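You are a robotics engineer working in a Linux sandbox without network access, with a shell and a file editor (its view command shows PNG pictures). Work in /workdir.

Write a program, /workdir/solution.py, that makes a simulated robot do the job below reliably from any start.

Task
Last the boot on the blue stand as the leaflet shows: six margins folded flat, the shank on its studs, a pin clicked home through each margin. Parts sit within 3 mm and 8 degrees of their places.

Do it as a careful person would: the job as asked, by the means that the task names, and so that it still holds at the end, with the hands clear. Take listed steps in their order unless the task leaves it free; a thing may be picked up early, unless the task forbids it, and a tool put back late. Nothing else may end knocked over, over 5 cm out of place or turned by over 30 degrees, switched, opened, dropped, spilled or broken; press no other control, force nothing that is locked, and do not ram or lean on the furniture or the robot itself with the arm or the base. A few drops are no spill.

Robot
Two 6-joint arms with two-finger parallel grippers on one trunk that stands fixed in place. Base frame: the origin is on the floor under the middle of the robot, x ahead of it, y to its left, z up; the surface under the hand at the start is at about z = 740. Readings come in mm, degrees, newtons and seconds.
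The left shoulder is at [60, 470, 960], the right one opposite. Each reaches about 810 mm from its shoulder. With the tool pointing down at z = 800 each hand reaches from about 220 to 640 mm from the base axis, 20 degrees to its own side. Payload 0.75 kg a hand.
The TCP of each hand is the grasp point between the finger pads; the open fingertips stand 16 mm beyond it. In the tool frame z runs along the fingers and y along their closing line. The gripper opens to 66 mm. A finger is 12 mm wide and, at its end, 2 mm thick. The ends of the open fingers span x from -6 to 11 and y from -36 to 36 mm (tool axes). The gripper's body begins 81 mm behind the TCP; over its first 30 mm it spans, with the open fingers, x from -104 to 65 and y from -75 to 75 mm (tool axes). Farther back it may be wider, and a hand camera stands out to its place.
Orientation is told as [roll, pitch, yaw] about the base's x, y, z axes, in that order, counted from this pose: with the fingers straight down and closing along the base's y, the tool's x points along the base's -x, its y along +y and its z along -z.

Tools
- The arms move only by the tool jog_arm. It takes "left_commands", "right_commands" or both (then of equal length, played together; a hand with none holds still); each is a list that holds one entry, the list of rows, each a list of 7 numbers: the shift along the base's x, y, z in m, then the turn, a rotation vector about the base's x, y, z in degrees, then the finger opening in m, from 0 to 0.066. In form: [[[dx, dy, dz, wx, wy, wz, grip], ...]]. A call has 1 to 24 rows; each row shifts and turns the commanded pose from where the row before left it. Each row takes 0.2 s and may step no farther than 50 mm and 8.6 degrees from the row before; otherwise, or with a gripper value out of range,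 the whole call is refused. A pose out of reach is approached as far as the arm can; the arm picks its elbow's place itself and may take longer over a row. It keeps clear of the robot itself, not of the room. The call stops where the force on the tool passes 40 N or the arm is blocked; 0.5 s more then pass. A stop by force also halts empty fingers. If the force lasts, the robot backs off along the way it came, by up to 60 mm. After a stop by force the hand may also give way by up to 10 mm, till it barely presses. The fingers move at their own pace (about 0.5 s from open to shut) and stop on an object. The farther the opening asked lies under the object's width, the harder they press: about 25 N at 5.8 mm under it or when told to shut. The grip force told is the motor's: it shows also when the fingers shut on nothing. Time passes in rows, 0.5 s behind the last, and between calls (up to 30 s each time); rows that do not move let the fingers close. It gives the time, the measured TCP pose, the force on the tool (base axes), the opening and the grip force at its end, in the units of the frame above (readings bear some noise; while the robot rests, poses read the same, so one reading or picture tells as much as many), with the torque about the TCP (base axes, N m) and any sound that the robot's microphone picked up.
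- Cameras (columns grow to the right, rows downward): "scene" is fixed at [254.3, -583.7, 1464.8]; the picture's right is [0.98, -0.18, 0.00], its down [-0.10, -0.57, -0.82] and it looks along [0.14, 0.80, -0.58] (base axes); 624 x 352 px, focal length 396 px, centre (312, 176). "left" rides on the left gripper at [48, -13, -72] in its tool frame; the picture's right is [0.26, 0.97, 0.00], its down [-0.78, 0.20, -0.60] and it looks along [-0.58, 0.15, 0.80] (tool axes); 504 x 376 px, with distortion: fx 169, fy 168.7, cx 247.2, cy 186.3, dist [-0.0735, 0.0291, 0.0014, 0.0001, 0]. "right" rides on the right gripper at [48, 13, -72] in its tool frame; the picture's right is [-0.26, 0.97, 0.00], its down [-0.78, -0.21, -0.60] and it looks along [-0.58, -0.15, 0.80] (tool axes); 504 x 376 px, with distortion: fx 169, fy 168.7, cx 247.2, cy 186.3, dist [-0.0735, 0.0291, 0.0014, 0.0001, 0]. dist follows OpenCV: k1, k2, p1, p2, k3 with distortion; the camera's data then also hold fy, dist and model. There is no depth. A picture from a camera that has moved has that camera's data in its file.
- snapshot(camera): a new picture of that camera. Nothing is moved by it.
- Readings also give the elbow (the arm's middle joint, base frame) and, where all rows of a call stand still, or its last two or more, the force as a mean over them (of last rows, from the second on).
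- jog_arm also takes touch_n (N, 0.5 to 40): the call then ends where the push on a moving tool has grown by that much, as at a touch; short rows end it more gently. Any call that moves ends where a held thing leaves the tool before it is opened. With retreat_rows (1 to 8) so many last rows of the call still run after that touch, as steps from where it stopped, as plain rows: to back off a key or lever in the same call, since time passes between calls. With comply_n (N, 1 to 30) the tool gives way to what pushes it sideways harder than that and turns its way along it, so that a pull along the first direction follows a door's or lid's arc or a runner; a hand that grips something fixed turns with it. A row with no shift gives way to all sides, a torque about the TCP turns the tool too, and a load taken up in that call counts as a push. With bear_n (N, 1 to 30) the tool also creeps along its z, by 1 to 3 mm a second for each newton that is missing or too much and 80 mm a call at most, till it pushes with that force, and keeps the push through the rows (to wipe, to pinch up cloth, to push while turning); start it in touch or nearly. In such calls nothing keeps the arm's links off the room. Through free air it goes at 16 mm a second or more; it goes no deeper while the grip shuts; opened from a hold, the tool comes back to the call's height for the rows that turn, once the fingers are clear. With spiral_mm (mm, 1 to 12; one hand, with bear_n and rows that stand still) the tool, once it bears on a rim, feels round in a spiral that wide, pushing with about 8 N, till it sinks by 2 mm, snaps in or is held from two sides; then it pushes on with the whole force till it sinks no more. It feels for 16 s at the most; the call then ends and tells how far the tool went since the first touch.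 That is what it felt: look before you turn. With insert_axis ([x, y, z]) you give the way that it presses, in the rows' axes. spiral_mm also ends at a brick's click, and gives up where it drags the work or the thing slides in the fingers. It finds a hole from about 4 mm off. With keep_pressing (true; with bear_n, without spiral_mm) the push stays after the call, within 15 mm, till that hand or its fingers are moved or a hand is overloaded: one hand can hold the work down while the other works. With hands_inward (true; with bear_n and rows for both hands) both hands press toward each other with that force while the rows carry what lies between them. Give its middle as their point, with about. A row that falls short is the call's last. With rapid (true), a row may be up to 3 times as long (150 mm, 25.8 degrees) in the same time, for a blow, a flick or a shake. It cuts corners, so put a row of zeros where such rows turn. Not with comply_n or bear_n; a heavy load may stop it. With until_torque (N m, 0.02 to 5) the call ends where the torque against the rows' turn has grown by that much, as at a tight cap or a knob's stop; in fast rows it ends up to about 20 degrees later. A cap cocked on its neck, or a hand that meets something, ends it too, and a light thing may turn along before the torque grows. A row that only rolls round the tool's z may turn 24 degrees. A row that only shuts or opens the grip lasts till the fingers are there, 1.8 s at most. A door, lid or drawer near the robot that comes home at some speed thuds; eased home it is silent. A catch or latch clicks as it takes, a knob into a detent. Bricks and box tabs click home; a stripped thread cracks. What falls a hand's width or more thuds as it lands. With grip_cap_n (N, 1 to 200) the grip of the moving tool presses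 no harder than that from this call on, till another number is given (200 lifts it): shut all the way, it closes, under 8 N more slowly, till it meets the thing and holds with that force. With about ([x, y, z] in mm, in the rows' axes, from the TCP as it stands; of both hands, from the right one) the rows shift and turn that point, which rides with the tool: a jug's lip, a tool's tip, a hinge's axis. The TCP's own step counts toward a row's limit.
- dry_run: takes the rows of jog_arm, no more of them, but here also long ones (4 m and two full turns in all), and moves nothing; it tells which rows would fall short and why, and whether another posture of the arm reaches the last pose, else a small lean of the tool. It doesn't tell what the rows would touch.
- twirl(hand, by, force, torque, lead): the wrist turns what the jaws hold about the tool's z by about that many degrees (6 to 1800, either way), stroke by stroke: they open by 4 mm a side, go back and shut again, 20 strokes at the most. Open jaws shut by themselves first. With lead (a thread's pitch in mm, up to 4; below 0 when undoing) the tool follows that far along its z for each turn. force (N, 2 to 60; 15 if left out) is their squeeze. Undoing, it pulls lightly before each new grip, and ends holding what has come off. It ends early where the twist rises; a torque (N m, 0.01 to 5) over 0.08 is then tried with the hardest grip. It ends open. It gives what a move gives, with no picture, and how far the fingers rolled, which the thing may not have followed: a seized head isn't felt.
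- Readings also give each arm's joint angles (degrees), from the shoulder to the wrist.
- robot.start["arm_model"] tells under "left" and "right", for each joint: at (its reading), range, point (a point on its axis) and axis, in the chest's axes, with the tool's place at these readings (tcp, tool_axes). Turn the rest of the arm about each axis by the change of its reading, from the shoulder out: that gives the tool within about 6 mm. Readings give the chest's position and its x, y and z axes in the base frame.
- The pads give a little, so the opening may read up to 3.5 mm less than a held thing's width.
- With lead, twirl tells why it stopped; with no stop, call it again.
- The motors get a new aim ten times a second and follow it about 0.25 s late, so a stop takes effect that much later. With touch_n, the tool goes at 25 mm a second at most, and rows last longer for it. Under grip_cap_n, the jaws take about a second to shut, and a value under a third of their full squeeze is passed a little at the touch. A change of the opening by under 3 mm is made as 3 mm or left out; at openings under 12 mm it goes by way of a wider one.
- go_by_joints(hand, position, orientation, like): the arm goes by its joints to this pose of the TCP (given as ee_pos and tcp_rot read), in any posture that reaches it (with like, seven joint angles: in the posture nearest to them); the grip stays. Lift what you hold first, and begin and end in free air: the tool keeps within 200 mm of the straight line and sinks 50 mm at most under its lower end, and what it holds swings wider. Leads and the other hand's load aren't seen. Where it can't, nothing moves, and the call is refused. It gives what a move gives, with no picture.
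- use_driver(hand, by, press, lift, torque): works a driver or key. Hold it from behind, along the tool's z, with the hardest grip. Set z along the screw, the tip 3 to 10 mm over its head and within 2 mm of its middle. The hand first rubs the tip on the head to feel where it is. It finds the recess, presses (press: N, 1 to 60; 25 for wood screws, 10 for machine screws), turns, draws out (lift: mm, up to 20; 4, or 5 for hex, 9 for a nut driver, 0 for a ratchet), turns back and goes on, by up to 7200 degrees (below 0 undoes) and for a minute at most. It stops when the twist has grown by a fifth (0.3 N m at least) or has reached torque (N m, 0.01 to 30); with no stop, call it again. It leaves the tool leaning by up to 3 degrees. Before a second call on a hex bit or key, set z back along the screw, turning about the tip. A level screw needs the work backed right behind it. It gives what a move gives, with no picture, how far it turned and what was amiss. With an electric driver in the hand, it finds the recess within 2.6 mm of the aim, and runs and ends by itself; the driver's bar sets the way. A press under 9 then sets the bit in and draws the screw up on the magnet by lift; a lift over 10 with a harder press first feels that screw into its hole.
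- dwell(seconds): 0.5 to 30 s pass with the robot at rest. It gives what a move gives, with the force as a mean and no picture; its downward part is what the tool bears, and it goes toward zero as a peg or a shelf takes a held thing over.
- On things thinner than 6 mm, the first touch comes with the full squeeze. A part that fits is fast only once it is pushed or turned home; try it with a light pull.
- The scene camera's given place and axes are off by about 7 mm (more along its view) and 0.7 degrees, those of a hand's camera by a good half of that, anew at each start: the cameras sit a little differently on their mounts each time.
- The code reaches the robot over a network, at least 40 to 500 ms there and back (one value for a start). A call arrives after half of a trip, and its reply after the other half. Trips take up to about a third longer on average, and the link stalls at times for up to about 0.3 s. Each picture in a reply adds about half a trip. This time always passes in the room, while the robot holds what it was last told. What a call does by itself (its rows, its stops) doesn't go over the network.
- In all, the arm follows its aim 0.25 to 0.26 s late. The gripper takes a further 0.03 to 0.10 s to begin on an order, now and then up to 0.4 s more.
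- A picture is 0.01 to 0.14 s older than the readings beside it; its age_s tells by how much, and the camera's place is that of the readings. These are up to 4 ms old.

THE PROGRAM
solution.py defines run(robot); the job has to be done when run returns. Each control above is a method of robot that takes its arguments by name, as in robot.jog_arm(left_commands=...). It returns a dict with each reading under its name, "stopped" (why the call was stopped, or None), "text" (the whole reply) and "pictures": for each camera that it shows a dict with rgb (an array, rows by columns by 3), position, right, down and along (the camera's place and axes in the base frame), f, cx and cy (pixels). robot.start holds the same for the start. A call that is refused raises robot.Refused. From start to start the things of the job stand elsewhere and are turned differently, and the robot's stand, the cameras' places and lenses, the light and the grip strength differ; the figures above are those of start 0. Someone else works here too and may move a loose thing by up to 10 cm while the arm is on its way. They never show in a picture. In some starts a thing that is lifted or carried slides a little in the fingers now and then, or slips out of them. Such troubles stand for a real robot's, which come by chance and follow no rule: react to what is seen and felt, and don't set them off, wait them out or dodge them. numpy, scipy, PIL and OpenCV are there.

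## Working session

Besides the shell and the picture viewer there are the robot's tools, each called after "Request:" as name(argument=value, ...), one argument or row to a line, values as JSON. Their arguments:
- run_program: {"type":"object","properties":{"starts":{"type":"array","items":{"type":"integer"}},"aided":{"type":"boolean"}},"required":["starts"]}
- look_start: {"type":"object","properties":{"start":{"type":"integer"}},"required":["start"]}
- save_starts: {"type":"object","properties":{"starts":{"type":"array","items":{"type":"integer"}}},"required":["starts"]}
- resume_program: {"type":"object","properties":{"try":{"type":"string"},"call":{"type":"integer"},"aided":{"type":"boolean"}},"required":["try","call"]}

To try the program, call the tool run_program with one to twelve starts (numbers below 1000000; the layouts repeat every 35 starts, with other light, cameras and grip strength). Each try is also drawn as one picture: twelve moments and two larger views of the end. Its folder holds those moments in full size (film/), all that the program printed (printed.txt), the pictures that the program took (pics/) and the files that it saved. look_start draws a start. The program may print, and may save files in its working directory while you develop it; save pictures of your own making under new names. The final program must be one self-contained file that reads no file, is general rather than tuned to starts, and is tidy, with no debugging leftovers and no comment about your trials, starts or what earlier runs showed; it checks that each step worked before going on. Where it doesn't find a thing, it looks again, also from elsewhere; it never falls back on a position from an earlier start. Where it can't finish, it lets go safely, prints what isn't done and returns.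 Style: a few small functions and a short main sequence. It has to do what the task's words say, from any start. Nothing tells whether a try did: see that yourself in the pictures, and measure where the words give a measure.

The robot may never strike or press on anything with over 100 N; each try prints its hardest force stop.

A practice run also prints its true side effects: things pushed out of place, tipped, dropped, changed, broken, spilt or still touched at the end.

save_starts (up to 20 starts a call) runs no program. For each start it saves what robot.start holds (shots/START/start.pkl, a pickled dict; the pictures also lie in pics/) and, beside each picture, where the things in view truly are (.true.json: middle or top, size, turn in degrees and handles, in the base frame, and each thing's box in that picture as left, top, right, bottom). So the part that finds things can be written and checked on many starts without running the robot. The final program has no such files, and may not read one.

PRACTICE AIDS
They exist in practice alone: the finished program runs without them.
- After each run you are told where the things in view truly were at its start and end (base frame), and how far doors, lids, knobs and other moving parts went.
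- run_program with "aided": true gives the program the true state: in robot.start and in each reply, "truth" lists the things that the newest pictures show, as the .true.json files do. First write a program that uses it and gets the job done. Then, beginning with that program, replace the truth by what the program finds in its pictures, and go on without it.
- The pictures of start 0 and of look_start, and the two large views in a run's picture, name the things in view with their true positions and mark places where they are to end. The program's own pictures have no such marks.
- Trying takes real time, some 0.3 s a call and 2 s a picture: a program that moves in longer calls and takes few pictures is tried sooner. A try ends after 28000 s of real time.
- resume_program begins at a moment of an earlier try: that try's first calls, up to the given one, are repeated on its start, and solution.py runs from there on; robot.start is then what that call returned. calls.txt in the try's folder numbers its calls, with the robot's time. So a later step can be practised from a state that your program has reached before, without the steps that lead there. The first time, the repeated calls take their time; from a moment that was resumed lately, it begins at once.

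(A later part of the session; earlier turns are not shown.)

```bash
cd /workdir; cat > tab.py <<'E'
import json,pickle,sys,numpy as np
for s in range(40):
    d=pickle.load(open(f'shots/{s}/start.pkl','rb'))
    th={}
    pins=set()
    for c in ['scene','left','right']:
        for t in json.load(open(f'shots/{s}/pics/000_{c}.true.json'))['things']:
            if 'pin' in t['name'] and 'lasting' in t['name']: pins.add(tuple(int(x) for x in t['centre'])+(int(t['yaw']),t['tilt']))
            else: th[t['name']]=t
    print(s,'L',d['left_ee_pos'],'R',d['right_ee_pos'],'cam',d['pictures']['scene']['position'],d['pictures']['scene']['f'],d['chest position'])
    print('   ',{k:(v['centre'],v.get('yaw',v.get('now'))) for k,v in th.items() if k in('steel shank','pin block','near ball margin','far heel margin')})
    print('   ',sorted(pins), [k for k in th if 'margin' not in k and k not in('steel shank','pin block')])
E
python3 tab.py
```

```text
0 L [303.3, 289.1, 1114.5] R [287.8, -36.1, 1075.9] cam [ 254.3 -583.7 1464.8] 395.8 [-0.1, 0.1, 960.0]
    {'steel shank': ([493.0, 30.0, 762.0], -90.0), 'near ball margin': ([424.0, 221.0, 926.0], 77.9), 'far heel margin': ([492.0, 327.0, 926.0], 74.5), 'pin block': ([448.0, 30.0, 750.0], -90.0)}
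    [(297, 186, 746, 150, 90), (311, 7, 746, 82, 90), (324, 117, 746, -60, 90), (383, -58, 746, 104, 90), (454, -105, 746, -177, 90), (574, 115, 746, -91, 90)] ['orange heel lift', 'brown heel lift']
1 L [314.0, 164.4, 1077.1] R [285.7, -48.6, 1075.6] cam [ 150.   674.2 1539.5] 483.6 [-0.1, -0.0, 959.9]
    {'steel shank': ([400.0, 52.0, 762.0], -68.0), 'near ball margin': ([424.0, 221.0, 926.0], 77.9), 'far heel margin': ([492.0, 327.0, 926.0], 74.5), 'pin block': ([359.0, 35.0, 750.0], -68.0)}
    [(325, 104, 746, 66, 90), (402, -85, 746, 10, 90), (443, 55, 746, 11, 90), (528, -72, 746, 35, 90), (560, 86, 746, 72, 90)] ['orange heel lift', 'brown heel lift']
2 L [277.7, 83.1, 1099.7] R [261.7, -124.7, 1077.0] cam [ -11.4 -878.  2260.4] 483.6 [-0.2, 0.1, 959.9]
    {'steel shank': ([475.0, -90.0, 762.0], -87.0), 'near ball margin': ([424.0, 121.0, 926.0], 77.9), 'far heel margin': ([492.0, 227.0, 926.0], 74.5), 'pin block': ([430.0, -93.0, 750.0], -87.0)}
    [(286, 0, 746, -175, 90), (407, 48, 750, -144, 105), (445, -209, 746, -38, 90), (517, -198, 746, 174, 90), (539, -56, 746, -90, 90)] ['orange heel lift']
3 L [273.0, 99.9, 1076.4] R [260.5, -127.9, 1077.3] cam [-178.1 -786.5 2284.9] 483.6 [-0.1, 0.1, 959.9]
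    {'steel shank': ([493.0, -70.0, 762.0], -90.0), 'near ball margin': ([424.0, 121.0, 926.0], 77.9), 'far heel margin': ([492.0, 227.0, 926.0], 74.5), 'pin block': ([448.0, -70.0, 750.0], -90.0)}
    [(288, 126, 746, -6, 90), (310, -169, 746, 146, 90), (341, -69, 746, -125, 90), (371, 76, 746, 164, 90), (383, -195, 746, 23, 90), (481, -193, 746, 19, 90)] ['orange heel lift']
4 L [266.2, 115.0, 1076.8] R [275.5, -91.8, 1117.0] cam [ 168.3 -589.6 1378.3] 388.1 [0.3, 0.1, 960.1]
    {'steel shank': ([493.0, -20.0, 762.0], -90.0), 'near ball margin': ([424.0, 171.0, 926.0], 77.9), 'far heel margin': ([492.0, 277.0, 926.0], 74.5), 'pin block': ([448.0, -20.0, 750.0], -90.0)}
    [(291, -65, 746, 150, 90), (346, 8, 746, -81, 90), (356, 155, 746, 66, 90), (409, 109, 751, -180, 110), (550, -133, 746, -33, 90), (589, -49, 746, -121, 90)] ['orange heel lift']
5 L [272.3, 100.6, 1076.3] R [263.7, -120.4, 1077.0] cam [ 217.5 -452.7 1666.7] 353.7 [0.2, 0.0, 960.0]
    {'steel shank': ([493.0, -70.0, 762.0], -90.0), 'near ball margin': ([424.0, 121.0, 926.0], 77.9), 'far heel margin': ([492.0, 227.0, 926.0], 74.5), 'pin block': ([448.0, -70.0, 750.0], -90.0)}
    [(355, 57, 746, -36, 90), (370, 107, 746, 81, 90), (402, -227, 746, 95, 90), (477, 14, 750, -97, 106), (478, -181, 746, -116, 90), (569, -103, 746, 90, 90)] ['orange heel lift']
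6 L [264.6, 119.6, 1077.3] R [313.9, -164.3, 1076.9] cam [ -61.8  658.1 1959. ] 483.6 [-0.2, -0.1, 960.0]
    {'steel shank': ([477.0, -110.0, 762.0], -100.0), 'near ball margin': ([424.0, 121.0, 926.0], 77.9), 'far heel margin': ([492.0, 227.0, 926.0], 74.5), 'pin block': ([433.0, -102.0, 750.0], -100.0)}
    [(301, 117, 746, -9, 90), (537, -150, 746, 179, 90), (562, -59, 746, 24, 90), (568, -149, 746, -91, 90)] ['orange heel lift', 'brown heel lift', 'black top piece']
7 L [263.8, 121.4, 1077.7] R [260.9, -127.0, 1077.9] cam [ 190.4  527.6 1656.2] 483.6 [0.1, 0.0, 959.9]
    {'steel shank': ([543.0, -20.0, 762.0], -90.0), 'near ball margin': ([474.0, 171.0, 926.0], 77.9), 'far heel margin': ([542.0, 277.0, 926.0], 74.5), 'pin block': ([498.0, -20.0, 750.0], -90.0)}
    [(338, 94, 746, -78, 90), (402, -119, 746, -115, 90), (425, 85, 746, 159, 90), (466, -105, 746, -136, 90), (505, 37, 750, 152, 108), (582, -171, 746, 27, 90)] ['brown heel lift', 'orange heel lift']
8 L [273.0, 96.9, 1076.7] R [348.9, -231.1, 1078.2] cam [  45.8 -693.8 1928.8] 483.6 [-0.0, -0.0, 960.1]
    {'near ball margin': ([424.0, 121.0, 926.0], 77.9), 'far heel margin': ([492.0, 227.0, 926.0], 74.5), 'pin block': ([448.0, -70.0, 750.0], -90.0)}
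    [(279, -31, 746, 91, 90), (318, -103, 746, -103, 90), (374, -154, 746, -37, 90), (527, -166, 746, -125, 90), (577, -124, 746, 44, 90)] ['orange heel lift', 'brown heel lift', 'black top piece', 'cream heel lift']
9 L [300.6, 188.1, 1105.8] R [287.0, -42.5, 1075.7] cam [  84.5  816.4 1488.5] 483.6 [-0.0, -0.1, 960.1]
    {'steel shank': ([456.0, 33.0, 762.0], -90.0), 'near ball margin': ([374.0, 221.0, 926.0], 77.9), 'far heel margin': ([442.0, 327.0, 926.0], 74.5), 'pin block': ([411.0, 33.0, 750.0], -90.0)}
    [(265, -36, 746, 165, 90), (270, 52, 746, -163, 90), (312, 140, 746, 80, 90), (333, 264, 746, 89, 90), (420, 64, 752, 162, 90), (525, -29, 746, -36, 90)] ['orange heel lift', 'brown heel lift']
10 L [281.9, 68.4, 1076.0] R [261.2, -126.8, 1076.9] cam [ 278.6  683.2 1478.1] 483.6 [-0.1, 0.0, 960.0]
    {'steel shank': ([493.0, -70.0, 762.0], -90.0), 'near ball margin': ([424.0, 121.0, 926.0], 77.9), 'far heel margin': ([492.0, 227.0, 926.0], 74.5), 'pin block': ([448.0, -70.0, 750.0], -90.0)}
    [(292, 126, 746, -141, 90), (360, -92, 746, -36, 90), (380, 72, 746, -153, 90), (392, -212, 746, 13, 90), (402, -150, 746, 13, 90), (582, -56, 746, 104, 90)] ['orange heel lift']
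11 L [268.8, 110.4, 1076.6] R [307.2, -177.1, 1077.1] cam [  97.5  554.4 1634.1] 483.6 [-0.2, 0.1, 960.0]
    {'steel shank': ([493.0, -70.0, 762.0], -90.0), 'near ball margin': ([424.0, 121.0, 926.0], 77.9), 'far heel margin': ([492.0, 227.0, 926.0], 74.5), 'pin block': ([448.0, -70.0, 750.0], -90.0)}
    [(306, -105, 746, 174, 90), (313, 22, 746, 9, 90), (375, 70, 746, 138, 90), (535, -200, 746, -178, 90), (555, -92, 746, -63, 90), (586, -40, 746, 105, 90)] ['orange heel lift', 'brown heel lift']
12 L [310.8, 170.8, 1105.9] R [277.8, -82.1, 1076.3] cam [-217.1  877.9 2224.1] 483.6 [0.0, 0.1, 960.1]
    {'steel shank': ([443.0, -20.0, 762.0], -90.0), 'near ball margin': ([374.0, 171.0, 926.0], 77.9), 'far heel margin': ([442.0, 277.0, 926.0], 74.5), 'pin block': ([398.0, -20.0, 750.0], -90.0)}
    [(288, 69, 746, 20, 90), (289, 163, 746, 158, 90), (301, -75, 746, -44, 90), (318, -177, 746, -125, 90), (418, 38, 747, 110, 93), (514, -17, 746, 94, 90)] ['orange heel lift', 'brown heel lift']
13 L [306.0, 179.1, 1077.9] R [288.9, -28.8, 1075.4] cam [  74.4  728.4 1576.7] 483.6 [-0.2, -0.0, 960.0]
    {'steel shank': ([443.0, 30.0, 762.0], -90.0), 'near ball margin': ([374.0, 221.0, 926.0], 77.9), 'far heel margin': ([442.0, 327.0, 926.0], 74.5), 'pin block': ([398.0, 30.0, 750.0], -90.0)}
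    [(265, 95, 746, 114, 90), (281, 214, 746, 103, 90), (302, 140, 746, -18, 90), (363, -125, 746, 73, 90), (487, -93, 746, 105, 90), (536, 67, 746, 6, 90)] ['orange heel lift', 'black top piece']
14 L [309.4, 172.4, 1076.9] R [280.9, -72.2, 1076.4] cam [ -93.8 -440.6 1566.1] 424.4 [0.1, -0.0, 960.0]
    {'steel shank': ([455.0, -21.0, 762.0], -89.0), 'near ball margin': ([374.0, 171.0, 926.0], 77.9), 'far heel margin': ([442.0, 277.0, 926.0], 74.5), 'pin block': ([410.0, -21.0, 750.0], -89.0)}
    [(254, -23, 746, -87, 90), (293, 144, 746, 48, 90), (311, -116, 746, -155, 90), (377, 66, 750, -67, 106), (485, 66, 746, -85, 90), (531, 87, 746, -133, 90)] ['orange heel lift', 'brown heel lift']
15 L [302.1, 185.0, 1110.3] R [280.9, -74.6, 1109.8] cam [ 135.3 -601.5 1417. ] 387.3 [-0.1, 0.0, 960.0]
    {'steel shank': ([469.0, -16.0, 762.0], -89.0), 'near ball margin': ([424.0, 171.0, 926.0], 77.9), 'far heel margin': ([492.0, 277.0, 926.0], 74.5), 'pin block': ([424.0, -17.0, 750.0], -89.0)}
    [(364, 161, 746, -122, 90), (434, -166, 746, -65, 90), (534, -54, 746, 65, 90), (537, 45, 746, 14, 90), (547, -157, 746, 55, 90), (547, 9, 746, 22, 90)] []
16 L [268.5, 110.4, 1077.1] R [306.3, -176.8, 1077.3] cam [   2.2  522.9 1665.4] 483.6 [-0.2, 0.0, 960.0]
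    {'steel shank': ([478.0, 6.0, 762.0], -91.0), 'near ball margin': ([374.0, 171.0, 926.0], 77.9), 'far heel margin': ([442.0, 277.0, 926.0], 74.5), 'pin block': ([433.0, 7.0, 750.0], -91.0)}
    [(256, 185, 746, 82, 90), (285, -35, 746, -175, 90), (295, 2, 746, 151, 90), (332, -146, 746, -107, 90), (392, -85, 746, 134, 90), (418, -135, 746, 178, 90)] ['orange heel lift', 'brown heel lift']
17 L [262.2, 124.5, 1077.2] R [271.7, -101.7, 1077.1] cam [ 121.5  684.  1383.3] 458.2 [0.1, 0.0, 960.0]
    {'steel shank': ([543.0, -20.0, 762.0], -90.0), 'near ball margin': ([474.0, 171.0, 926.0], 77.9), 'far heel margin': ([542.0, 277.0, 926.0], 74.5), 'pin block': ([498.0, -20.0, 750.0], -90.0)}
    [(356, 180, 746, -88, 90), (467, -123, 746, 179, 90), (492, 10, 764, 173, 0), (496, -178, 746, -78, 90), (509, -59, 752, 171, 90), (583, 60, 746, -174, 90)] ['orange heel lift', 'brown heel lift']
18 L [267.4, 112.8, 1077.2] R [309.0, -173.4, 1077.5] cam [ 195.3  662.4 1530.4] 483.6 [-0.0, -0.1, 960.0]
    {'steel shank': ([493.0, -70.0, 762.0], -90.0), 'near ball margin': ([424.0, 121.0, 926.0], 77.9), 'far heel margin': ([492.0, 227.0, 926.0], 74.5), 'pin block': ([448.0, -70.0, 750.0], -90.0)}
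    [(300, 41, 746, -180, 90), (337, -53, 746, 63, 90), (348, 60, 746, -13, 90), (500, -169, 746, 62, 90), (561, -187, 746, -151, 90)] ['orange heel lift', 'brown heel lift', 'black top piece']
19 L [343.9, 238.3, 1077.7] R [280.3, -73.6, 1076.1] cam [ 123.4  835.  1906.8] 483.6 [0.1, -0.1, 960.0]
    {'steel shank': ([547.0, -5.0, 762.0], -83.0), 'near ball margin': ([474.0, 171.0, 926.0], 77.9), 'far heel margin': ([542.0, 277.0, 926.0], 74.5), 'pin block': ([502.0, -10.0, 750.0], -83.0)}
    [(350, 205, 746, -112, 90), (364, 5, 746, -5, 90), (384, -32, 746, 30, 90), (455, -128, 746, -17, 90), (510, 22, 752, 15, 90), (644, 73, 746, 100, 90)] ['orange heel lift']
20 L [269.0, 108.7, 1109.7] R [265.8, -116.3, 1101.2] cam [  91.8  753.2 1424.9] 483.6 [0.0, -0.0, 960.1]
    {'steel shank': ([493.0, -70.0, 762.0], -90.0), 'near ball margin': ([424.0, 121.0, 926.0], 77.9), 'far heel margin': ([492.0, 227.0, 926.0], 74.5), 'pin block': ([448.0, -70.0, 750.0], -90.0)}
    [(300, -151, 746, -41, 90), (312, -218, 746, -108, 90), (330, -36, 746, -3, 90), (343, 11, 746, -79, 90), (471, -198, 746, 80, 90), (546, -3, 746, 87, 90)] []
21 L [306.1, 286.2, 1139.1] R [286.3, -46.5, 1076.5] cam [ 108.3  719.2 1571. ] 483.6 [-0.2, 0.1, 959.9]
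    {'steel shank': ([443.0, 80.0, 762.0], -90.0), 'near ball margin': ([374.0, 271.0, 926.0], 77.9), 'far heel margin': ([442.0, 377.0, 926.0], 74.5), 'pin block': ([398.0, 80.0, 750.0], -90.0)}
    [(265, 216, 746, -160, 90), (271, 30, 746, -81, 90), (326, 216, 746, -178, 90), (415, -51, 746, -112, 90), (450, -3, 746, 20, 90), (466, -50, 746, 123, 90)] ['orange heel lift', 'brown heel lift']
22 L [302.5, 185.4, 1077.4] R [274.6, -94.0, 1076.8] cam [ 156.   699.5 1507.5] 483.6 [-0.1, -0.1, 960.1]
    {'steel shank': ([443.0, -20.0, 762.0], -90.0), 'near ball margin': ([374.0, 171.0, 926.0], 77.9), 'far heel margin': ([442.0, 277.0, 926.0], 74.5), 'pin block': ([398.0, -20.0, 750.0], -90.0)}
    [(273, -54, 746, -108, 90), (328, 175, 746, 153, 90), (329, -134, 746, 121, 90), (534, -42, 746, -12, 90)] ['orange heel lift', 'brown heel lift', 'black top piece']
23 L [270.8, 105.9, 1077.4] R [307.7, -175.0, 1077.5] cam [ 152.9  747.4 1431.1] 483.6 [0.0, 0.1, 960.1]
    {'steel shank': ([543.0, -20.0, 762.0], -90.0), 'near ball margin': ([474.0, 171.0, 926.0], 77.9), 'far heel margin': ([542.0, 277.0, 926.0], 74.5), 'pin block': ([498.0, -20.0, 750.0], -90.0)}
    [(344, -113, 746, 21, 90), (387, 13, 746, 1, 90), (392, 126, 746, 16, 90), (411, -110, 746, -161, 90), (505, 9, 752, -174, 90), (522, -109, 746, 15, 90)] ['brown heel lift', 'orange heel lift']
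24 L [262.5, 123.1, 1077.2] R [263.2, -122.1, 1119.7] cam [  75.2 -969.8 1549.1] 483.6 [0.2, 0.0, 960.0]
    {'steel shank': ([493.0, -70.0, 762.0], -90.0), 'near ball margin': ([424.0, 121.0, 926.0], 77.9), 'far heel margin': ([492.0, 227.0, 926.0], 74.5), 'pin block': ([448.0, -70.0, 750.0], -90.0)}
    [(328, -112, 746, 100, 90), (376, 90, 746, 14, 90), (421, -202, 746, -106, 90), (525, -78, 751, -30, 112), (555, -149, 746, -50, 90), (579, -30, 746, -88, 90)] []
25 L [260.9, 127.0, 1077.2] R [280.2, -75.0, 1076.0] cam [-314.   944.6 2171.4] 483.6 [0.1, 0.2, 960.0]
    {'steel shank': ([443.0, -20.0, 762.0], -90.0), 'near ball margin': ([374.0, 171.0, 926.0], 77.9), 'far heel margin': ([442.0, 277.0, 926.0], 74.5), 'pin block': ([398.0, -20.0, 750.0], -90.0)}
    [(268, -78, 746, -54, 90), (270, 195, 746, 91, 90), (298, 111, 746, 109, 90), (363, -136, 746, -159, 90), (399, 37, 747, 15, 93), (487, -135, 746, 120, 90)] ['orange heel lift', 'brown heel lift']
26 L [327.0, 307.5, 1103.9] R [286.9, -44.5, 1075.5] cam [ 143.5  786.8 1527.4] 483.6 [0.1, 0.0, 959.9]
    {'steel shank': ([512.0, 93.0, 762.0], -93.0), 'near ball margin': ([424.0, 271.0, 926.0], 77.9), 'far heel margin': ([492.0, 377.0, 926.0], 74.5), 'pin block': ([467.0, 95.0, 750.0], -93.0)}
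    [(286, 134, 746, 28, 90), (343, 233, 746, -5, 90), (347, 90, 746, 37, 90), (412, 3, 746, -34, 90), (495, -51, 746, -59, 90), (561, -65, 746, -78, 90)] ['orange heel lift', 'brown heel lift']
27 L [275.4, 93.4, 1109.8] R [312.8, -165.5, 1076.9] cam [ 120.2  710.2 1444.7] 483.6 [0.0, -0.0, 960.0]
    {'steel shank': ([479.0, -68.0, 762.0], -86.0), 'near ball margin': ([424.0, 121.0, 926.0], 77.9), 'far heel margin': ([492.0, 227.0, 926.0], 74.5), 'pin block': ([434.0, -71.0, 750.0], -86.0)}
    [(318, 0, 746, 138, 90), (359, 42, 746, -134, 90), (383, 147, 746, -63, 90), (443, -95, 752, 1, 90), (495, -179, 746, 18, 90), (581, -87, 746, 163, 90)] ['orange heel lift', 'brown heel lift']
28 L [305.5, 180.6, 1077.4] R [283.6, -59.5, 1075.5] cam [  81.3  759.  1465.1] 483.6 [-0.1, 0.1, 960.0]
    {'steel shank': ([493.0, -20.0, 762.0], -90.0), 'near ball margin': ([424.0, 171.0, 926.0], 77.9), 'far heel margin': ([492.0, 277.0, 926.0], 74.5), 'pin block': ([448.0, -20.0, 750.0], -90.0)}
    [(293, -52, 746, -97, 90), (309, 31, 746, 5, 90), (458, 11, 752, -27, 90), (579, -53, 746, 180, 90), (641, 188, 746, 139, 90)] ['orange heel lift']
29 L [296.0, 296.2, 1181.9] R [289.0, -27.2, 1075.8] cam [ 124.7  686.9 1679.1] 483.6 [0.0, -0.0, 960.1]
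    {'steel shank': ([443.0, 80.0, 762.0], -90.0), 'near ball margin': ([374.0, 271.0, 926.0], 77.9), 'far heel margin': ([442.0, 377.0, 926.0], 74.5), 'pin block': ([398.0, 80.0, 750.0], -90.0)}
    [(281, 90, 746, 82, 90), (291, 146, 746, 63, 90), (340, 49, 764, 38, 1), (423, 4, 746, 140, 90), (535, -8, 746, 118, 90)] ['orange heel lift', 'brown heel lift', 'black top piece']
30 L [266.4, 115.3, 1076.9] R [270.4, -104.2, 1076.5] cam [ 158.9  507.8 1627. ] 483.6 [-0.1, 0.1, 960.0]
    {'steel shank': ([493.0, -70.0, 762.0], -90.0), 'near ball margin': ([424.0, 121.0, 926.0], 77.9), 'far heel margin': ([492.0, 227.0, 926.0], 74.5), 'pin block': ([448.0, -70.0, 750.0], -90.0)}
    [(301, -46, 746, -18, 90), (334, -196, 746, -138, 90), (338, 31, 746, -106, 90), (405, 49, 746, 173, 90), (447, -198, 746, 66, 90), (543, -98, 746, -132, 90)] ['orange heel lift']
31 L [350.4, 228.7, 1077.5] R [281.4, -71.5, 1096.7] cam [-192.6 -463.4 1933.5] 483.6 [0.1, -0.1, 960.1]
    {'steel shank': ([445.0, -36.0, 762.0], -92.0), 'near ball margin': ([374.0, 171.0, 926.0], 77.9), 'far heel margin': ([442.0, 277.0, 926.0], 74.5), 'pin block': ([400.0, -35.0, 750.0], -92.0)}
    [(285, 101, 746, 113, 90), (303, -21, 746, -30, 90), (330, 52, 746, 154, 90), (484, 63, 746, -125, 90), (516, -65, 746, 114, 90), (516, 1, 746, 55, 90)] ['orange heel lift']
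32 L [305.2, 180.6, 1116.6] R [275.8, -88.5, 1077.1] cam [ 127.2  646.2 1485.9] 483.6 [0.0, -0.0, 960.2]
    {'steel shank': ([493.0, -70.0, 762.0], -90.0), 'near ball margin': ([424.0, 121.0, 926.0], 77.9), 'far heel margin': ([492.0, 227.0, 926.0], 74.5), 'pin block': ([448.0, -70.0, 750.0], -90.0)}
    [(290, 50, 746, -156, 90), (336, -186, 746, 16, 90), (375, 129, 746, 46, 90), (384, 76, 746, 63, 90), (500, -203, 746, -87, 90), (565, -50, 746, 121, 90)] ['orange heel lift']
33 L [282.9, 66.4, 1104.1] R [263.7, -121.6, 1077.5] cam [-133.  -796.7 2317.7] 483.6 [0.1, 0.1, 960.0]
    {'steel shank': ([509.0, -44.0, 762.0], -92.0), 'near ball margin': ([424.0, 121.0, 926.0], 77.9), 'far heel margin': ([492.0, 227.0, 926.0], 74.5), 'pin block': ([464.0, -43.0, 750.0], -92.0)}
    [(314, 11, 746, -17, 90), (323, -156, 746, -141, 90), (415, -202, 746, 70, 90), (485, -174, 746, -39, 90), (566, -137, 746, 68, 90)] ['orange heel lift']
34 L [289.6, 14.3, 1075.9] R [341.8, -285.1, 1077.9] cam [ 143.1  475.2 1599.5] 483.6 [0.0, 0.2, 960.1]
    {'steel shank': ([443.0, -220.0, 762.0], -90.0), 'near ball margin': ([374.0, -29.0, 926.0], 77.9), 'far heel margin': ([442.0, 77.0, 926.0], 74.5), 'pin block': ([398.0, -220.0, 750.0], -90.0)}
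    [(275, -134, 746, -155, 90), (320, -29, 746, -4, 90), (337, -307, 746, -9, 90), (340, -135, 746, 63, 90), (551, -248, 746, 35, 90), (557, -107, 746, 103, 90)] ['orange heel lift', 'black top piece']
35 L [286.8, 208.7, 1141.0] R [287.8, -36.7, 1075.9] cam [  89.9  783.3 1522.1] 483.6 [-0.1, 0.0, 960.0]
    {'steel shank': ([493.0, 30.0, 762.0], -90.0), 'near ball margin': ([424.0, 221.0, 926.0], 77.9), 'far heel margin': ([492.0, 327.0, 926.0], 74.5), 'pin block': ([448.0, 30.0, 750.0], -90.0)}
    [(297, 186, 746, 150, 90), (311, 7, 746, 82, 90), (324, 117, 746, -60, 90), (383, -58, 746, 104, 90), (454, -105, 746, -177, 90)] ['orange heel lift', 'brown heel lift']
36 L [296.8, 194.6, 1134.3] R [282.8, -63.7, 1075.8] cam [ 170.4  809.6 1379.2] 483.6 [-0.1, 0.0, 959.9]
    {'steel shank': ([400.0, 52.0, 762.0], -68.0), 'near ball margin': ([424.0, 221.0, 926.0], 77.9), 'far heel margin': ([492.0, 327.0, 926.0], 74.5), 'pin block': ([359.0, 35.0, 750.0], -68.0)}
    [(325, 104, 746, 66, 90), (402, -85, 746, 10, 90), (443, 55, 746, 11, 90), (528, -72, 746, 35, 90), (529, 36, 746, -57, 90)] ['orange heel lift', 'brown heel lift', 'black top piece']
37 L [280.1, 75.1, 1076.5] R [315.3, -161.4, 1077.2] cam [ 112.9  609.5 1572.8] 483.6 [0.0, -0.3, 960.1]
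    {'steel shank': ([475.0, -90.0, 762.0], -87.0), 'near ball margin': ([424.0, 121.0, 926.0], 77.9), 'far heel margin': ([492.0, 227.0, 926.0], 74.5), 'pin block': ([430.0, -93.0, 750.0], -87.0)}
    [(286, 0, 746, -175, 90), (407, 48, 750, -144, 105), (445, -209, 746, -38, 90), (517, -198, 746, 174, 90), (539, -56, 746, -90, 90)] ['orange heel lift', 'brown heel lift', 'black top piece']
38 L [280.8, 74.1, 1076.0] R [262.5, -123.1, 1077.6] cam [ 223.9 -698.  1473.5] 402.4 [-0.1, 0.1, 959.9]
    {'steel shank': ([493.0, -70.0, 762.0], -90.0), 'near ball margin': ([424.0, 121.0, 926.0], 77.9), 'far heel margin': ([492.0, 227.0, 926.0], 74.5), 'pin block': ([448.0, -70.0, 750.0], -90.0)}
    [(288, 126, 746, -6, 90), (310, -169, 746, 146, 90), (341, -69, 746, -125, 90), (371, 76, 746, 164, 90), (382, -195, 746, 23, 90), (481, -194, 746, 19, 90)] ['orange heel lift']
39 L [271.5, 102.8, 1076.8] R [275.8, -90.4, 1075.9] cam [ 169.4  744.7 1446.5] 483.6 [-0.2, 0.0, 960.0]
    {'steel shank': ([493.0, -20.0, 762.0], -90.0), 'near ball margin': ([424.0, 171.0, 926.0], 77.9), 'far heel margin': ([492.0, 277.0, 926.0], 74.5), 'pin block': ([448.0, -20.0, 750.0], -90.0)}
    [(291, -65, 746, 150, 90), (346, 8, 746, -81, 90), (356, 155, 746, 66, 90), (410, 109, 751, -180, 110), (550, -133, 746, -33, 90), (589, -49, 746, -121, 90)] ['orange heel lift', 'brown heel lift']
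```

```bash
cd /workdir; cat > up.py <<'E'
import sys,cv2
# up.py in out scale [x0 y0 x1 y1]
im=cv2.imread(sys.argv[1]); s=float(sys.argv[3])
if len(sys.argv)>4:
    x0,y0,x1,y1=map(int,sys.argv[4:8]); im=im[y0:y1,x0:x1]
cv2.imwrite(sys.argv[2],cv2.resize(im,None,fx=s,fy=s,interpolation=cv2.INTER_CUBIC))
E
mkdir -p v; python3 up.py shots/1/pics/000_scene.png v/a.png 2.5; python3 up.py shots/17/pics/000_scene.png v/b.png 2.5;  python3 up.py shots/0/pics/000_left.png v/c.png 3
```

```text
(no output)
```

View /workdir/v/a.png

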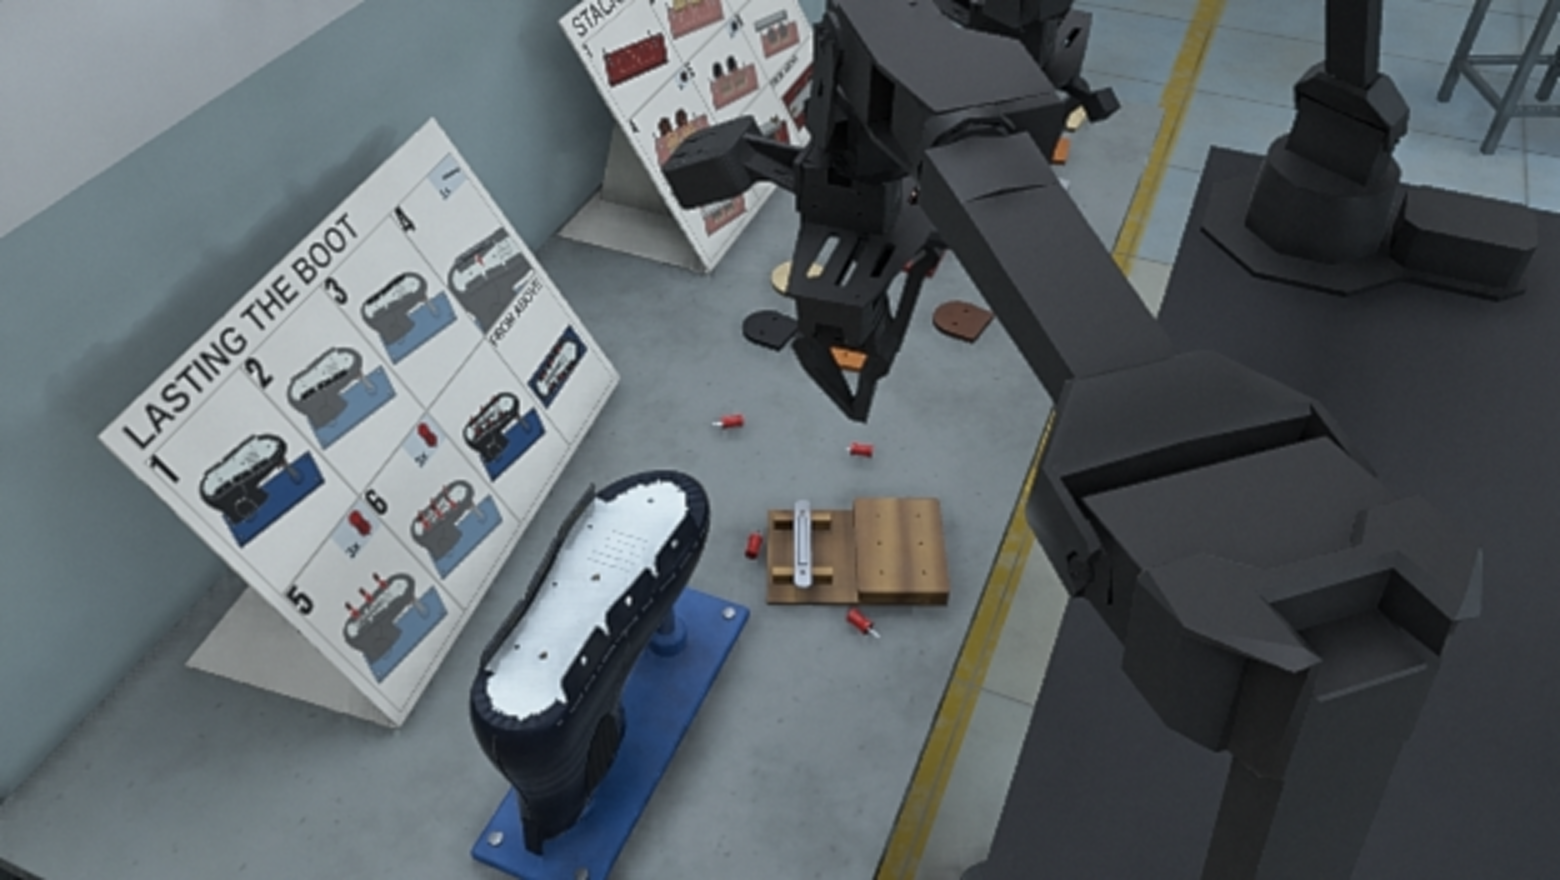

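View /workdir/v/b.png

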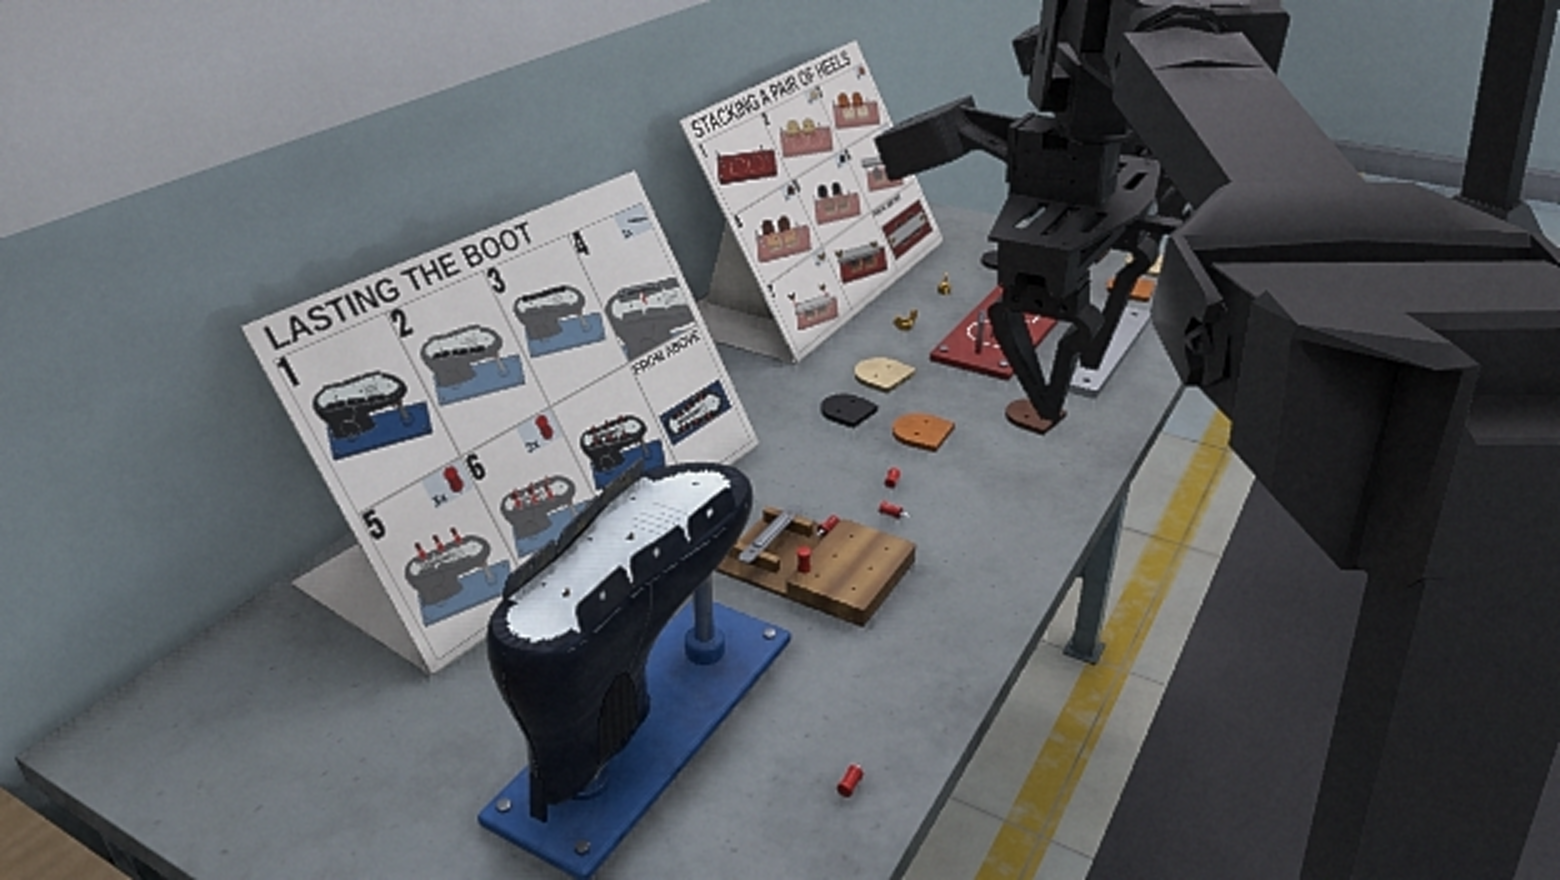

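View /workdir/v/c.png

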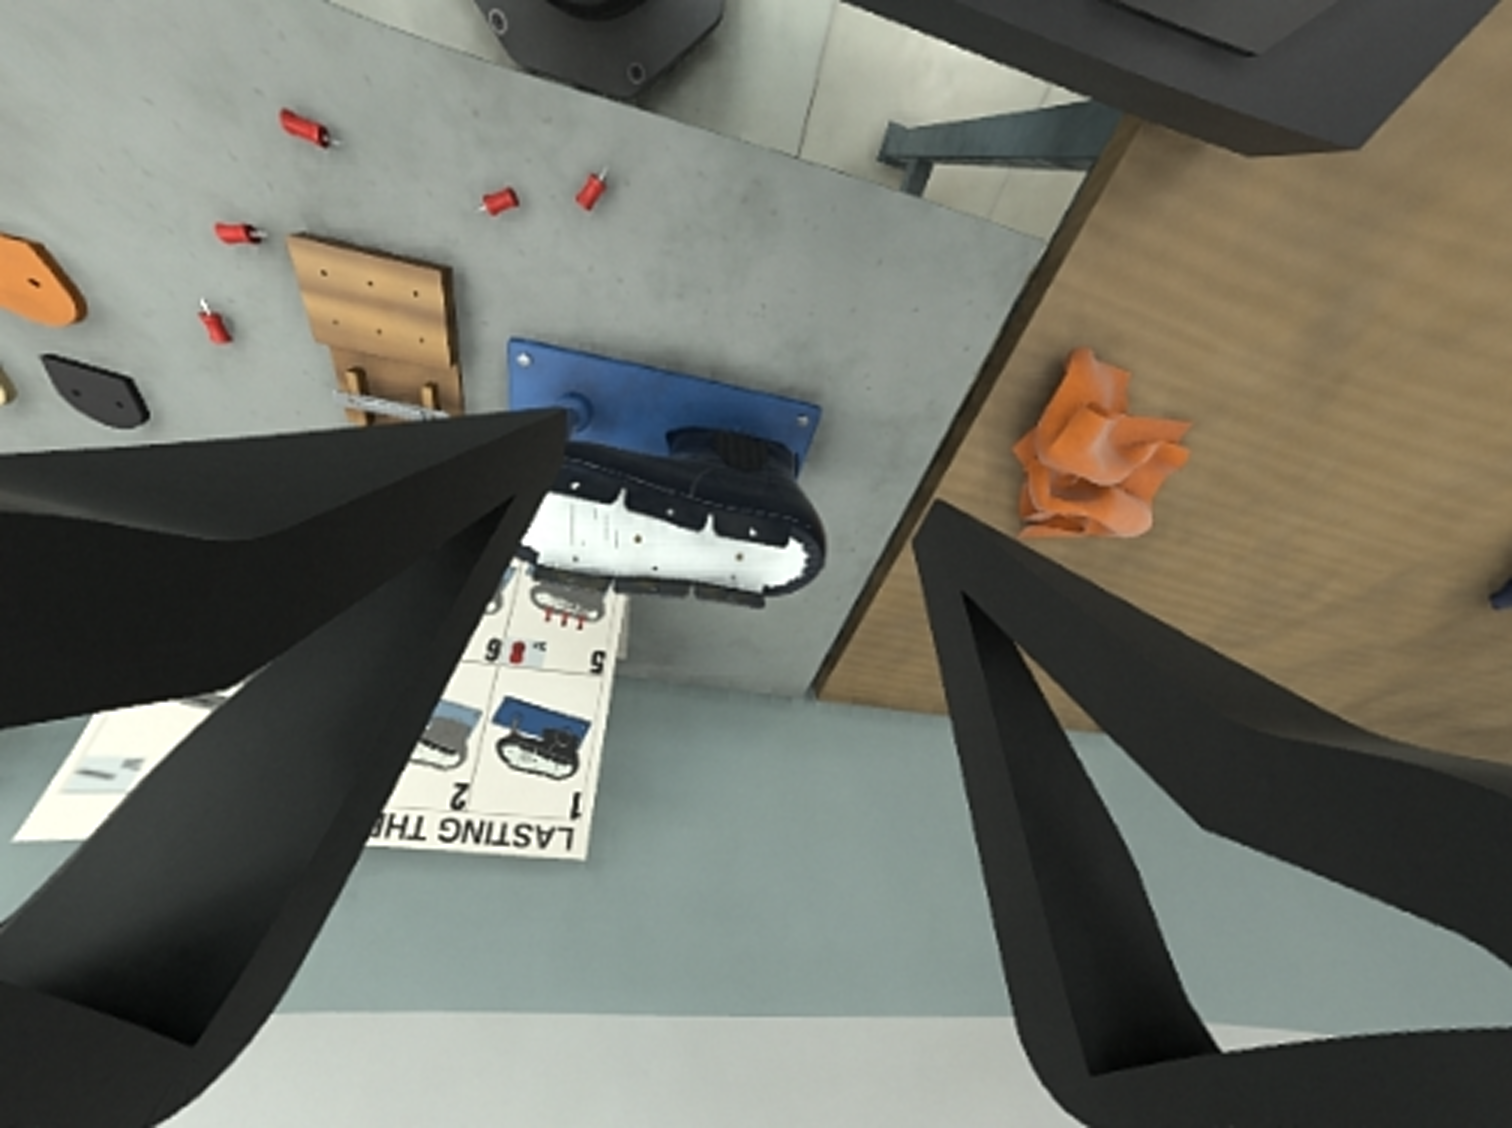

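```bash
cd /workdir; mkdir -p dev; cat > dev/xlib.py <<'E'
import numpy as np, cv2, pickle, time
from scipy.spatial.transform import Rotation as Rot
np.set_printoptions(precision=2, suppress=True, linewidth=160)
R0 = np.diag([-1., 1., -1.])
def rpy(r, p, y): return Rot.from_euler('xyz', [r, p, y], degrees=True).as_matrix() @ R0
def to_rpy(R): return Rot.from_matrix(R @ R0).as_euler('xyz', degrees=True)
def rv(R): return Rot.from_matrix(R).as_rotvec(degrees=True)
def mat(v): return Rot.from_rotvec(v, degrees=True).as_matrix()
LOG = []
class Arm:
    def __init__(s, robot, side):
        s.robot, s.side = robot, side
        s.read(robot.start); s.cp, s.cR = s.p.copy(), s.R.copy(); s.grip = s.w
    def read(s, r):
        s.r = r
        s.p = np.array(r[s.side + '_ee_pos'], float); s.R = rpy(*r[s.side + '_tcp_rot'])
        s.w = r[s.side + '_gripper_width']; s.f = np.array(r[s.side + '_wrist_force'])
        return r
    def rows(s, rows, **kw):
        r = s.robot.jog_arm(**{s.side + '_commands': [[[float(x) for x in q] for q in rows]]}, **kw)
        return s.read(r)
    def go(s, p=None, R=None, grip=None, step=35, turn=7.5, hold=0, **kw):
        p = s.cp if p is None else np.array(p, float); R = s.cR if R is None else R
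        if grip is not None: s.grip = grip
        d, w = p - s.cp, rv(R @ s.cR.T)
        n = int(max(1, np.ceil(np.linalg.norm(d) / step), np.ceil(np.linalg.norm(w) / turn)))
        g = min(s.grip, 66) / 1000
        rows = [[*(d / n / 1000), *(w / n), g]] * n + [[0] * 6 + [g]] * hold
        for i in range(0, len(rows), 24):
            r = s.rows(rows[i:i + 24], **kw)
            if r['stopped']: break
        s.cp, s.cR = p, R
        print(s.side, 'cmd', p, to_rpy(R), 'err', s.p - p, rv(s.R @ R.T), 'w', s.w, 'f', s.f, 'stop', r['stopped'], 't', r['clock'], 'q', r[s.side + '_joint angles'])
        return r
    def snap(s, tag='', cam=None):
        r = s.robot.snapshot(camera=cam or s.side)
        LOG.append((tag, r, s.r))
        pickle.dump(LOG, open('log.pkl', 'wb'))
        return r
E
cat > dev/e1.py <<'E'
def run(robot):
    L, Rr = Arm(robot, 'left'), Arm(robot, 'right')
    r = Rr.go([280, -250, 1080])
    print(r.keys(), r['text'], r['pictures'].keys() if 'pictures' in r else None)
    r = L.snap('start'); print(r.keys(), r['text'])
    L.go([460, 230, 1060], rpy(0, -40, 0)); L.snap('leaf')
    L.go([560, 190, 1020], rpy(0, -60, -10)); L.snap('leaf')
    L.go([580, 100, 1020], rpy(0, -60, -10)); L.snap('leaf')
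    L.go([590, 10, 1020], rpy(0, -60, -10)); L.snap('leaf')
    L.go([550, 10, 900], rpy(0, -60, -10)); L.snap('leaf')
    L.go([560, 80, 900], rpy(0, -60, 0)); L.snap('leaf')
    L.go([460, 80, 1020], rpy(0, 0, 0))
    L.go([490, 280, 1020], rpy(0, 0, 0)); L.snap('boot')
    L.go([490, 280, 970], rpy(0, 0, 0)); L.snap('boot')
    L.go([470, 280, 970], rpy(0, 0, 0), grip=0); L.snap('boot')
    L.go([490, 330, 970], rpy(0, 0, 0)); L.snap('boot')
    L.go([490, 220, 970], rpy(0, 0, 0)); L.snap('boot')
    L.go([490, 50, 1000], rpy(0, 0, 0), grip=66)
    L.go([490, 30, 830], rpy(0, 0, 0)); L.snap('block')
    L.go([500, 30, 795], rpy(0, 0, 0)); L.snap('block')
    L.go([400, 30, 850], rpy(0, 0, 0))
    L.go([324, 117, 800], rpy(0, 0, 0)); L.snap('pin')
    L.go([324, 117, 780], rpy(0, 0, 0), grip=25); L.snap('pin')
    L.snap('scene', 'scene')
E
cat dev/xlib.py dev/e1.py > solution.py
```

```text
(no output)
```

Request:
run_program(
  starts=[0],
  aided=true,
)

```text
start 0: the program ran to its end; ended at 28 s after 36 calls; force stops 0; side effects: none; picture: runs/004_start0/film.png
truly, at the start (base frame, mm): steel shank middle [493.0, 30.0, 762.0], turned -90.0 degrees; red lasting pin middle [311.0, 7.0, 746.0], turned 82.0 degrees; red lasting pin middle [574.0, 115.0, 746.0], turned -91.0 degrees; red lasting pin middle [383.0, -58.0, 746.0], turned 104.0 degrees; red lasting pin middle [324.0, 117.0, 746.0], turned -60.0 degrees; red lasting pin middle [454.0, -105.0, 746.0], turned -177.0 degrees; red lasting pin middle [297.0, 186.0, 746.0], turned 150.0 degrees; near waist margin middle [430.0, 274.0, 926.0], turned to 75.9 degrees (shut 0.0, open 80.0); near heel margin middle [434.0, 327.0, 926.0], turned to 77.1 degrees (shut 0.0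, open 80.0); near ball margin middle [424.0, 221.0, 926.0], turned to 77.9 degrees (shut 0.0, open 80.0); far waist margin middle [496.0, 274.0, 926.0], turned to 74.1 degrees (shut 0.0, open 80.0); far heel margin middle [492.0, 327.0, 926.0], turned to 74.5 degrees (shut 0.0, open 80.0); far ball margin middle [500.0, 221.0, 926.0], turned to 76.6 degrees (shut 0.0, open 80.0); pin block middle [448.0, 30.0, 750.0], turned -90.0 degrees; orange heel lift middle [460.0, -220.0, 744.0], turned -88.0 degrees; brown heel lift middle [369.0, -310.0, 744.0], turned -100.0 degrees
truly, at the end (base frame, mm): steel shank middle [476.0, 32.0, 762.0], turned -89.0 degrees; red lasting pin middle [311.0, 7.0, 746.0], turned 82.0 degrees; red lasting pin middle [574.0, 115.0, 746.0], turned -91.0 degrees; red lasting pin middle [383.0, -58.0, 746.0], turned 104.0 degrees; red lasting pin middle [324.0, 117.0, 746.0], turned -60.0 degrees; red lasting pin middle [454.0, -105.0, 746.0], turned -177.0 degrees; red lasting pin middle [297.0, 186.0, 746.0], turned 150.0 degrees; pin block middle [446.0, 31.0, 750.0], turned -90.0 degrees; far ball margin middle [500.0, 221.0, 926.0], turned to 76.6 degrees (shut 0.0, open 80.0); far heel margin middle [495.0, 327.0, 927.0], turned to 94.5 degrees (shut 0.0, open 80.0); brown heel lift middle [369.0, -310.0, 744.0], turned -100.0 degrees; orange heel lift middle [460.0, -220.0, 744.0], turned -88.0 degrees; lasting leaflet middle [720.0, 44.0, 873.0], turned -87.0 degrees; press bar middle [338.0, -495.0, 746.0], turned -90.0 degrees; black top piece middle [548.0, -220.0, 744.0], turned -98.0 degrees; cream heel lift middle [550.0, -311.0, 744.0], turned -100.0 degrees
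truly, parts that move: near waist margin turns from 0 (shut) to 80 (open) degrees: 75.9 at the start, 75.9 to 75.9 on the way, 75.9 at the end; near heel margin turns from 0 (shut) to 80 (open) degrees: 77.1 at the start, 77.1 to 77.1 on the way, 77.1 at the end; near ball margin turns from 0 (shut) to 80 (open) degrees: 77.9 at the start, 77.9 to 77.9 on the way, 77.9 at the end; far waist margin turns from 0 (shut) to 80 (open) degrees: 74.1 at the start, 51.4 to 74.1 on the way, 53.6 at the end; far heel margin turns from 0 (shut) to 80 (open) degrees: 74.5 at the start, 74.5 to 94.5 on the way, 94.5 at the end; far ball margin turns from 0 (shut) to 80 (open) degrees: 76.6 at the start, 76.6 to 76.6 on the way, 76.6 at the end
6.9] [ 0.43  0.12 -0.51] w 66.1 f [-18.2  24.6  -4.2] stop None t 8.0 q [50.0, 46.9, 0.0, 44.5, -48.6, 47.4, 59.7]
left cmd [550.  10. 900.] [ -0. -60. -10.] err [-0.9  1.4 -2.2] [-0.23 -0.16  0.05] w 66.1 f [ 2.5 -4.8  4.4] stop None t 9.5 q [53.4, 47.1, 0.0, 67.2, -72.0, 38.7, 92.7]
left cmd [560.  80. 900.] [  0. -60.   0.] err [ -3.7  -0.3 -26.8] [ 1.52  1.36 -0.71] w 66.1 f [ 14.2 -16.6  -8.5] stop None t 10.8 q [50.2, 44.3, 0.0, 76.9, -76.0, 42.6, 101.6]
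left cmd [ 460.   80. 1020.] [0. 0. 0.] err [  3.5   1.5 -10.7] [ 0.  -4.   0.1] w 66.1 f [-18.1  17.4  -6.8] stop None t 13.1 q [44.9, 49.8, 0.0, 20.6, -3.0, 106.8, 44.1]
left cmd [ 490.  280. 1020.] [0. 0. 0.] err [  2.5  -0.3 -24. ] [ 0.7  -2.3   0.11] w 66.1 f [ 20.2 -10.9   3.8] stop None t 14.9 q [24.4, 21.8, 0.0, 72.2, -1.6, 84.2, 24.6]
left cmd [490. 280. 970.] [0. 0. 0.] err [  0.4   0.5 -13.5] [ 0.09 -3.4  -0.2 ] w 66.1 f [10.1 -4.6  4.8] stop None t 15.9 q [24.4, 21.6, 0.0, 80.1, -1.5, 75.3, 24.5]
left cmd [470. 280. 970.] [0. 0. 0.] err [  2.6   3.3 -24.1] [ 0.6  -2.4  -0.19] w 0.0 f [20.  -7.6  0.6] stop None t 17.3 q [25.0, 19.5, 0.0, 85.5, -1.6, 73.1, 25.3]
left cmd [490. 330. 970.] [0. 0. 0.] err [ -0.9  -3.4 -22.1] [ 0.09 -2.3  -0.3 ] w 0.0 f [ 5.5 -4.6 -3. ] stop None t 18.4 q [18.9, 19.2, 0.0, 85.6, -0.9, 73.2, 18.7]
left cmd [490. 220. 970.] [0. 0. 0.] err [ 1.4  4.5 -9.1] [-0.11 -3.9  -0.2 ] w 0.0 f [-19.1  10.   -5. ] stop None t 19.9 q [30.4, 26.5, 0.0, 71.4, -1.8, 78.7, 30.4]
left cmd [ 490.   50. 1000.] [0. 0. 0.] err [  1.9  44.1 -17.9] [-0.2  -3.8  -0.11] w 65.5 f [-14.6  12.9  -3.6] stop None t 21.4 q [41.9, 53.4, 0.0, 19.1, -2.4, 104.6, 41.0]
left cmd [490.  30. 830.] [0. 0. 0.] err [  5.5  44.2 -13.7] [-0.2  -4.    0.09] w 65.5 f [ 6.3 -5.3  5.3] stop None t 23.0 q [43.1, 56.9, 0.0, 44.3, -2.6, 75.8, 43.8]
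left cmd [500.  30. 795.] [0. 0. 0.] err [ -1.1  44.  -10.8] [ 0.  -3.7  0. ] w 65.3 f [-20.9  18.1   7.5] stop None t 24.0 q [42.9, 60.6, 0.0, 43.3, -2.6, 73.5, 43.6]
left cmd [400.  30. 850.] [0. 0. 0.] err [  1.   48.3 -34.4] [ 1.5  -2.6   0.03] w 65.5 f [ 15.8 -17.8  -4.4] stop None t 25.5 q [50.1, 42.2, 0.0, 72.8, -3.3, 64.5, 51.5]
left cmd [324. 117. 800.] [0. 0. 0.] err [  0.2  46.  -25.6] [ 1.29 -3.   -0.17] w 65.5 f [  9.7 -13.2  -6. ] stop None t 26.9 q [50.8, 29.0, 0.0, 108.1, -4.6, 42.1, 54.0]
left cmd [324. 117. 780.] [0. 0. 0.] err [ 3.4 42.2 -9.9] [-0.41 -4.4  -0.22] w 25.6 f [ 2.8 -3.3  6.4] stop None t 28.3 q [50.8, 29.3, 0.0, 108.9, -5.0, 38.8, 54.3]
```

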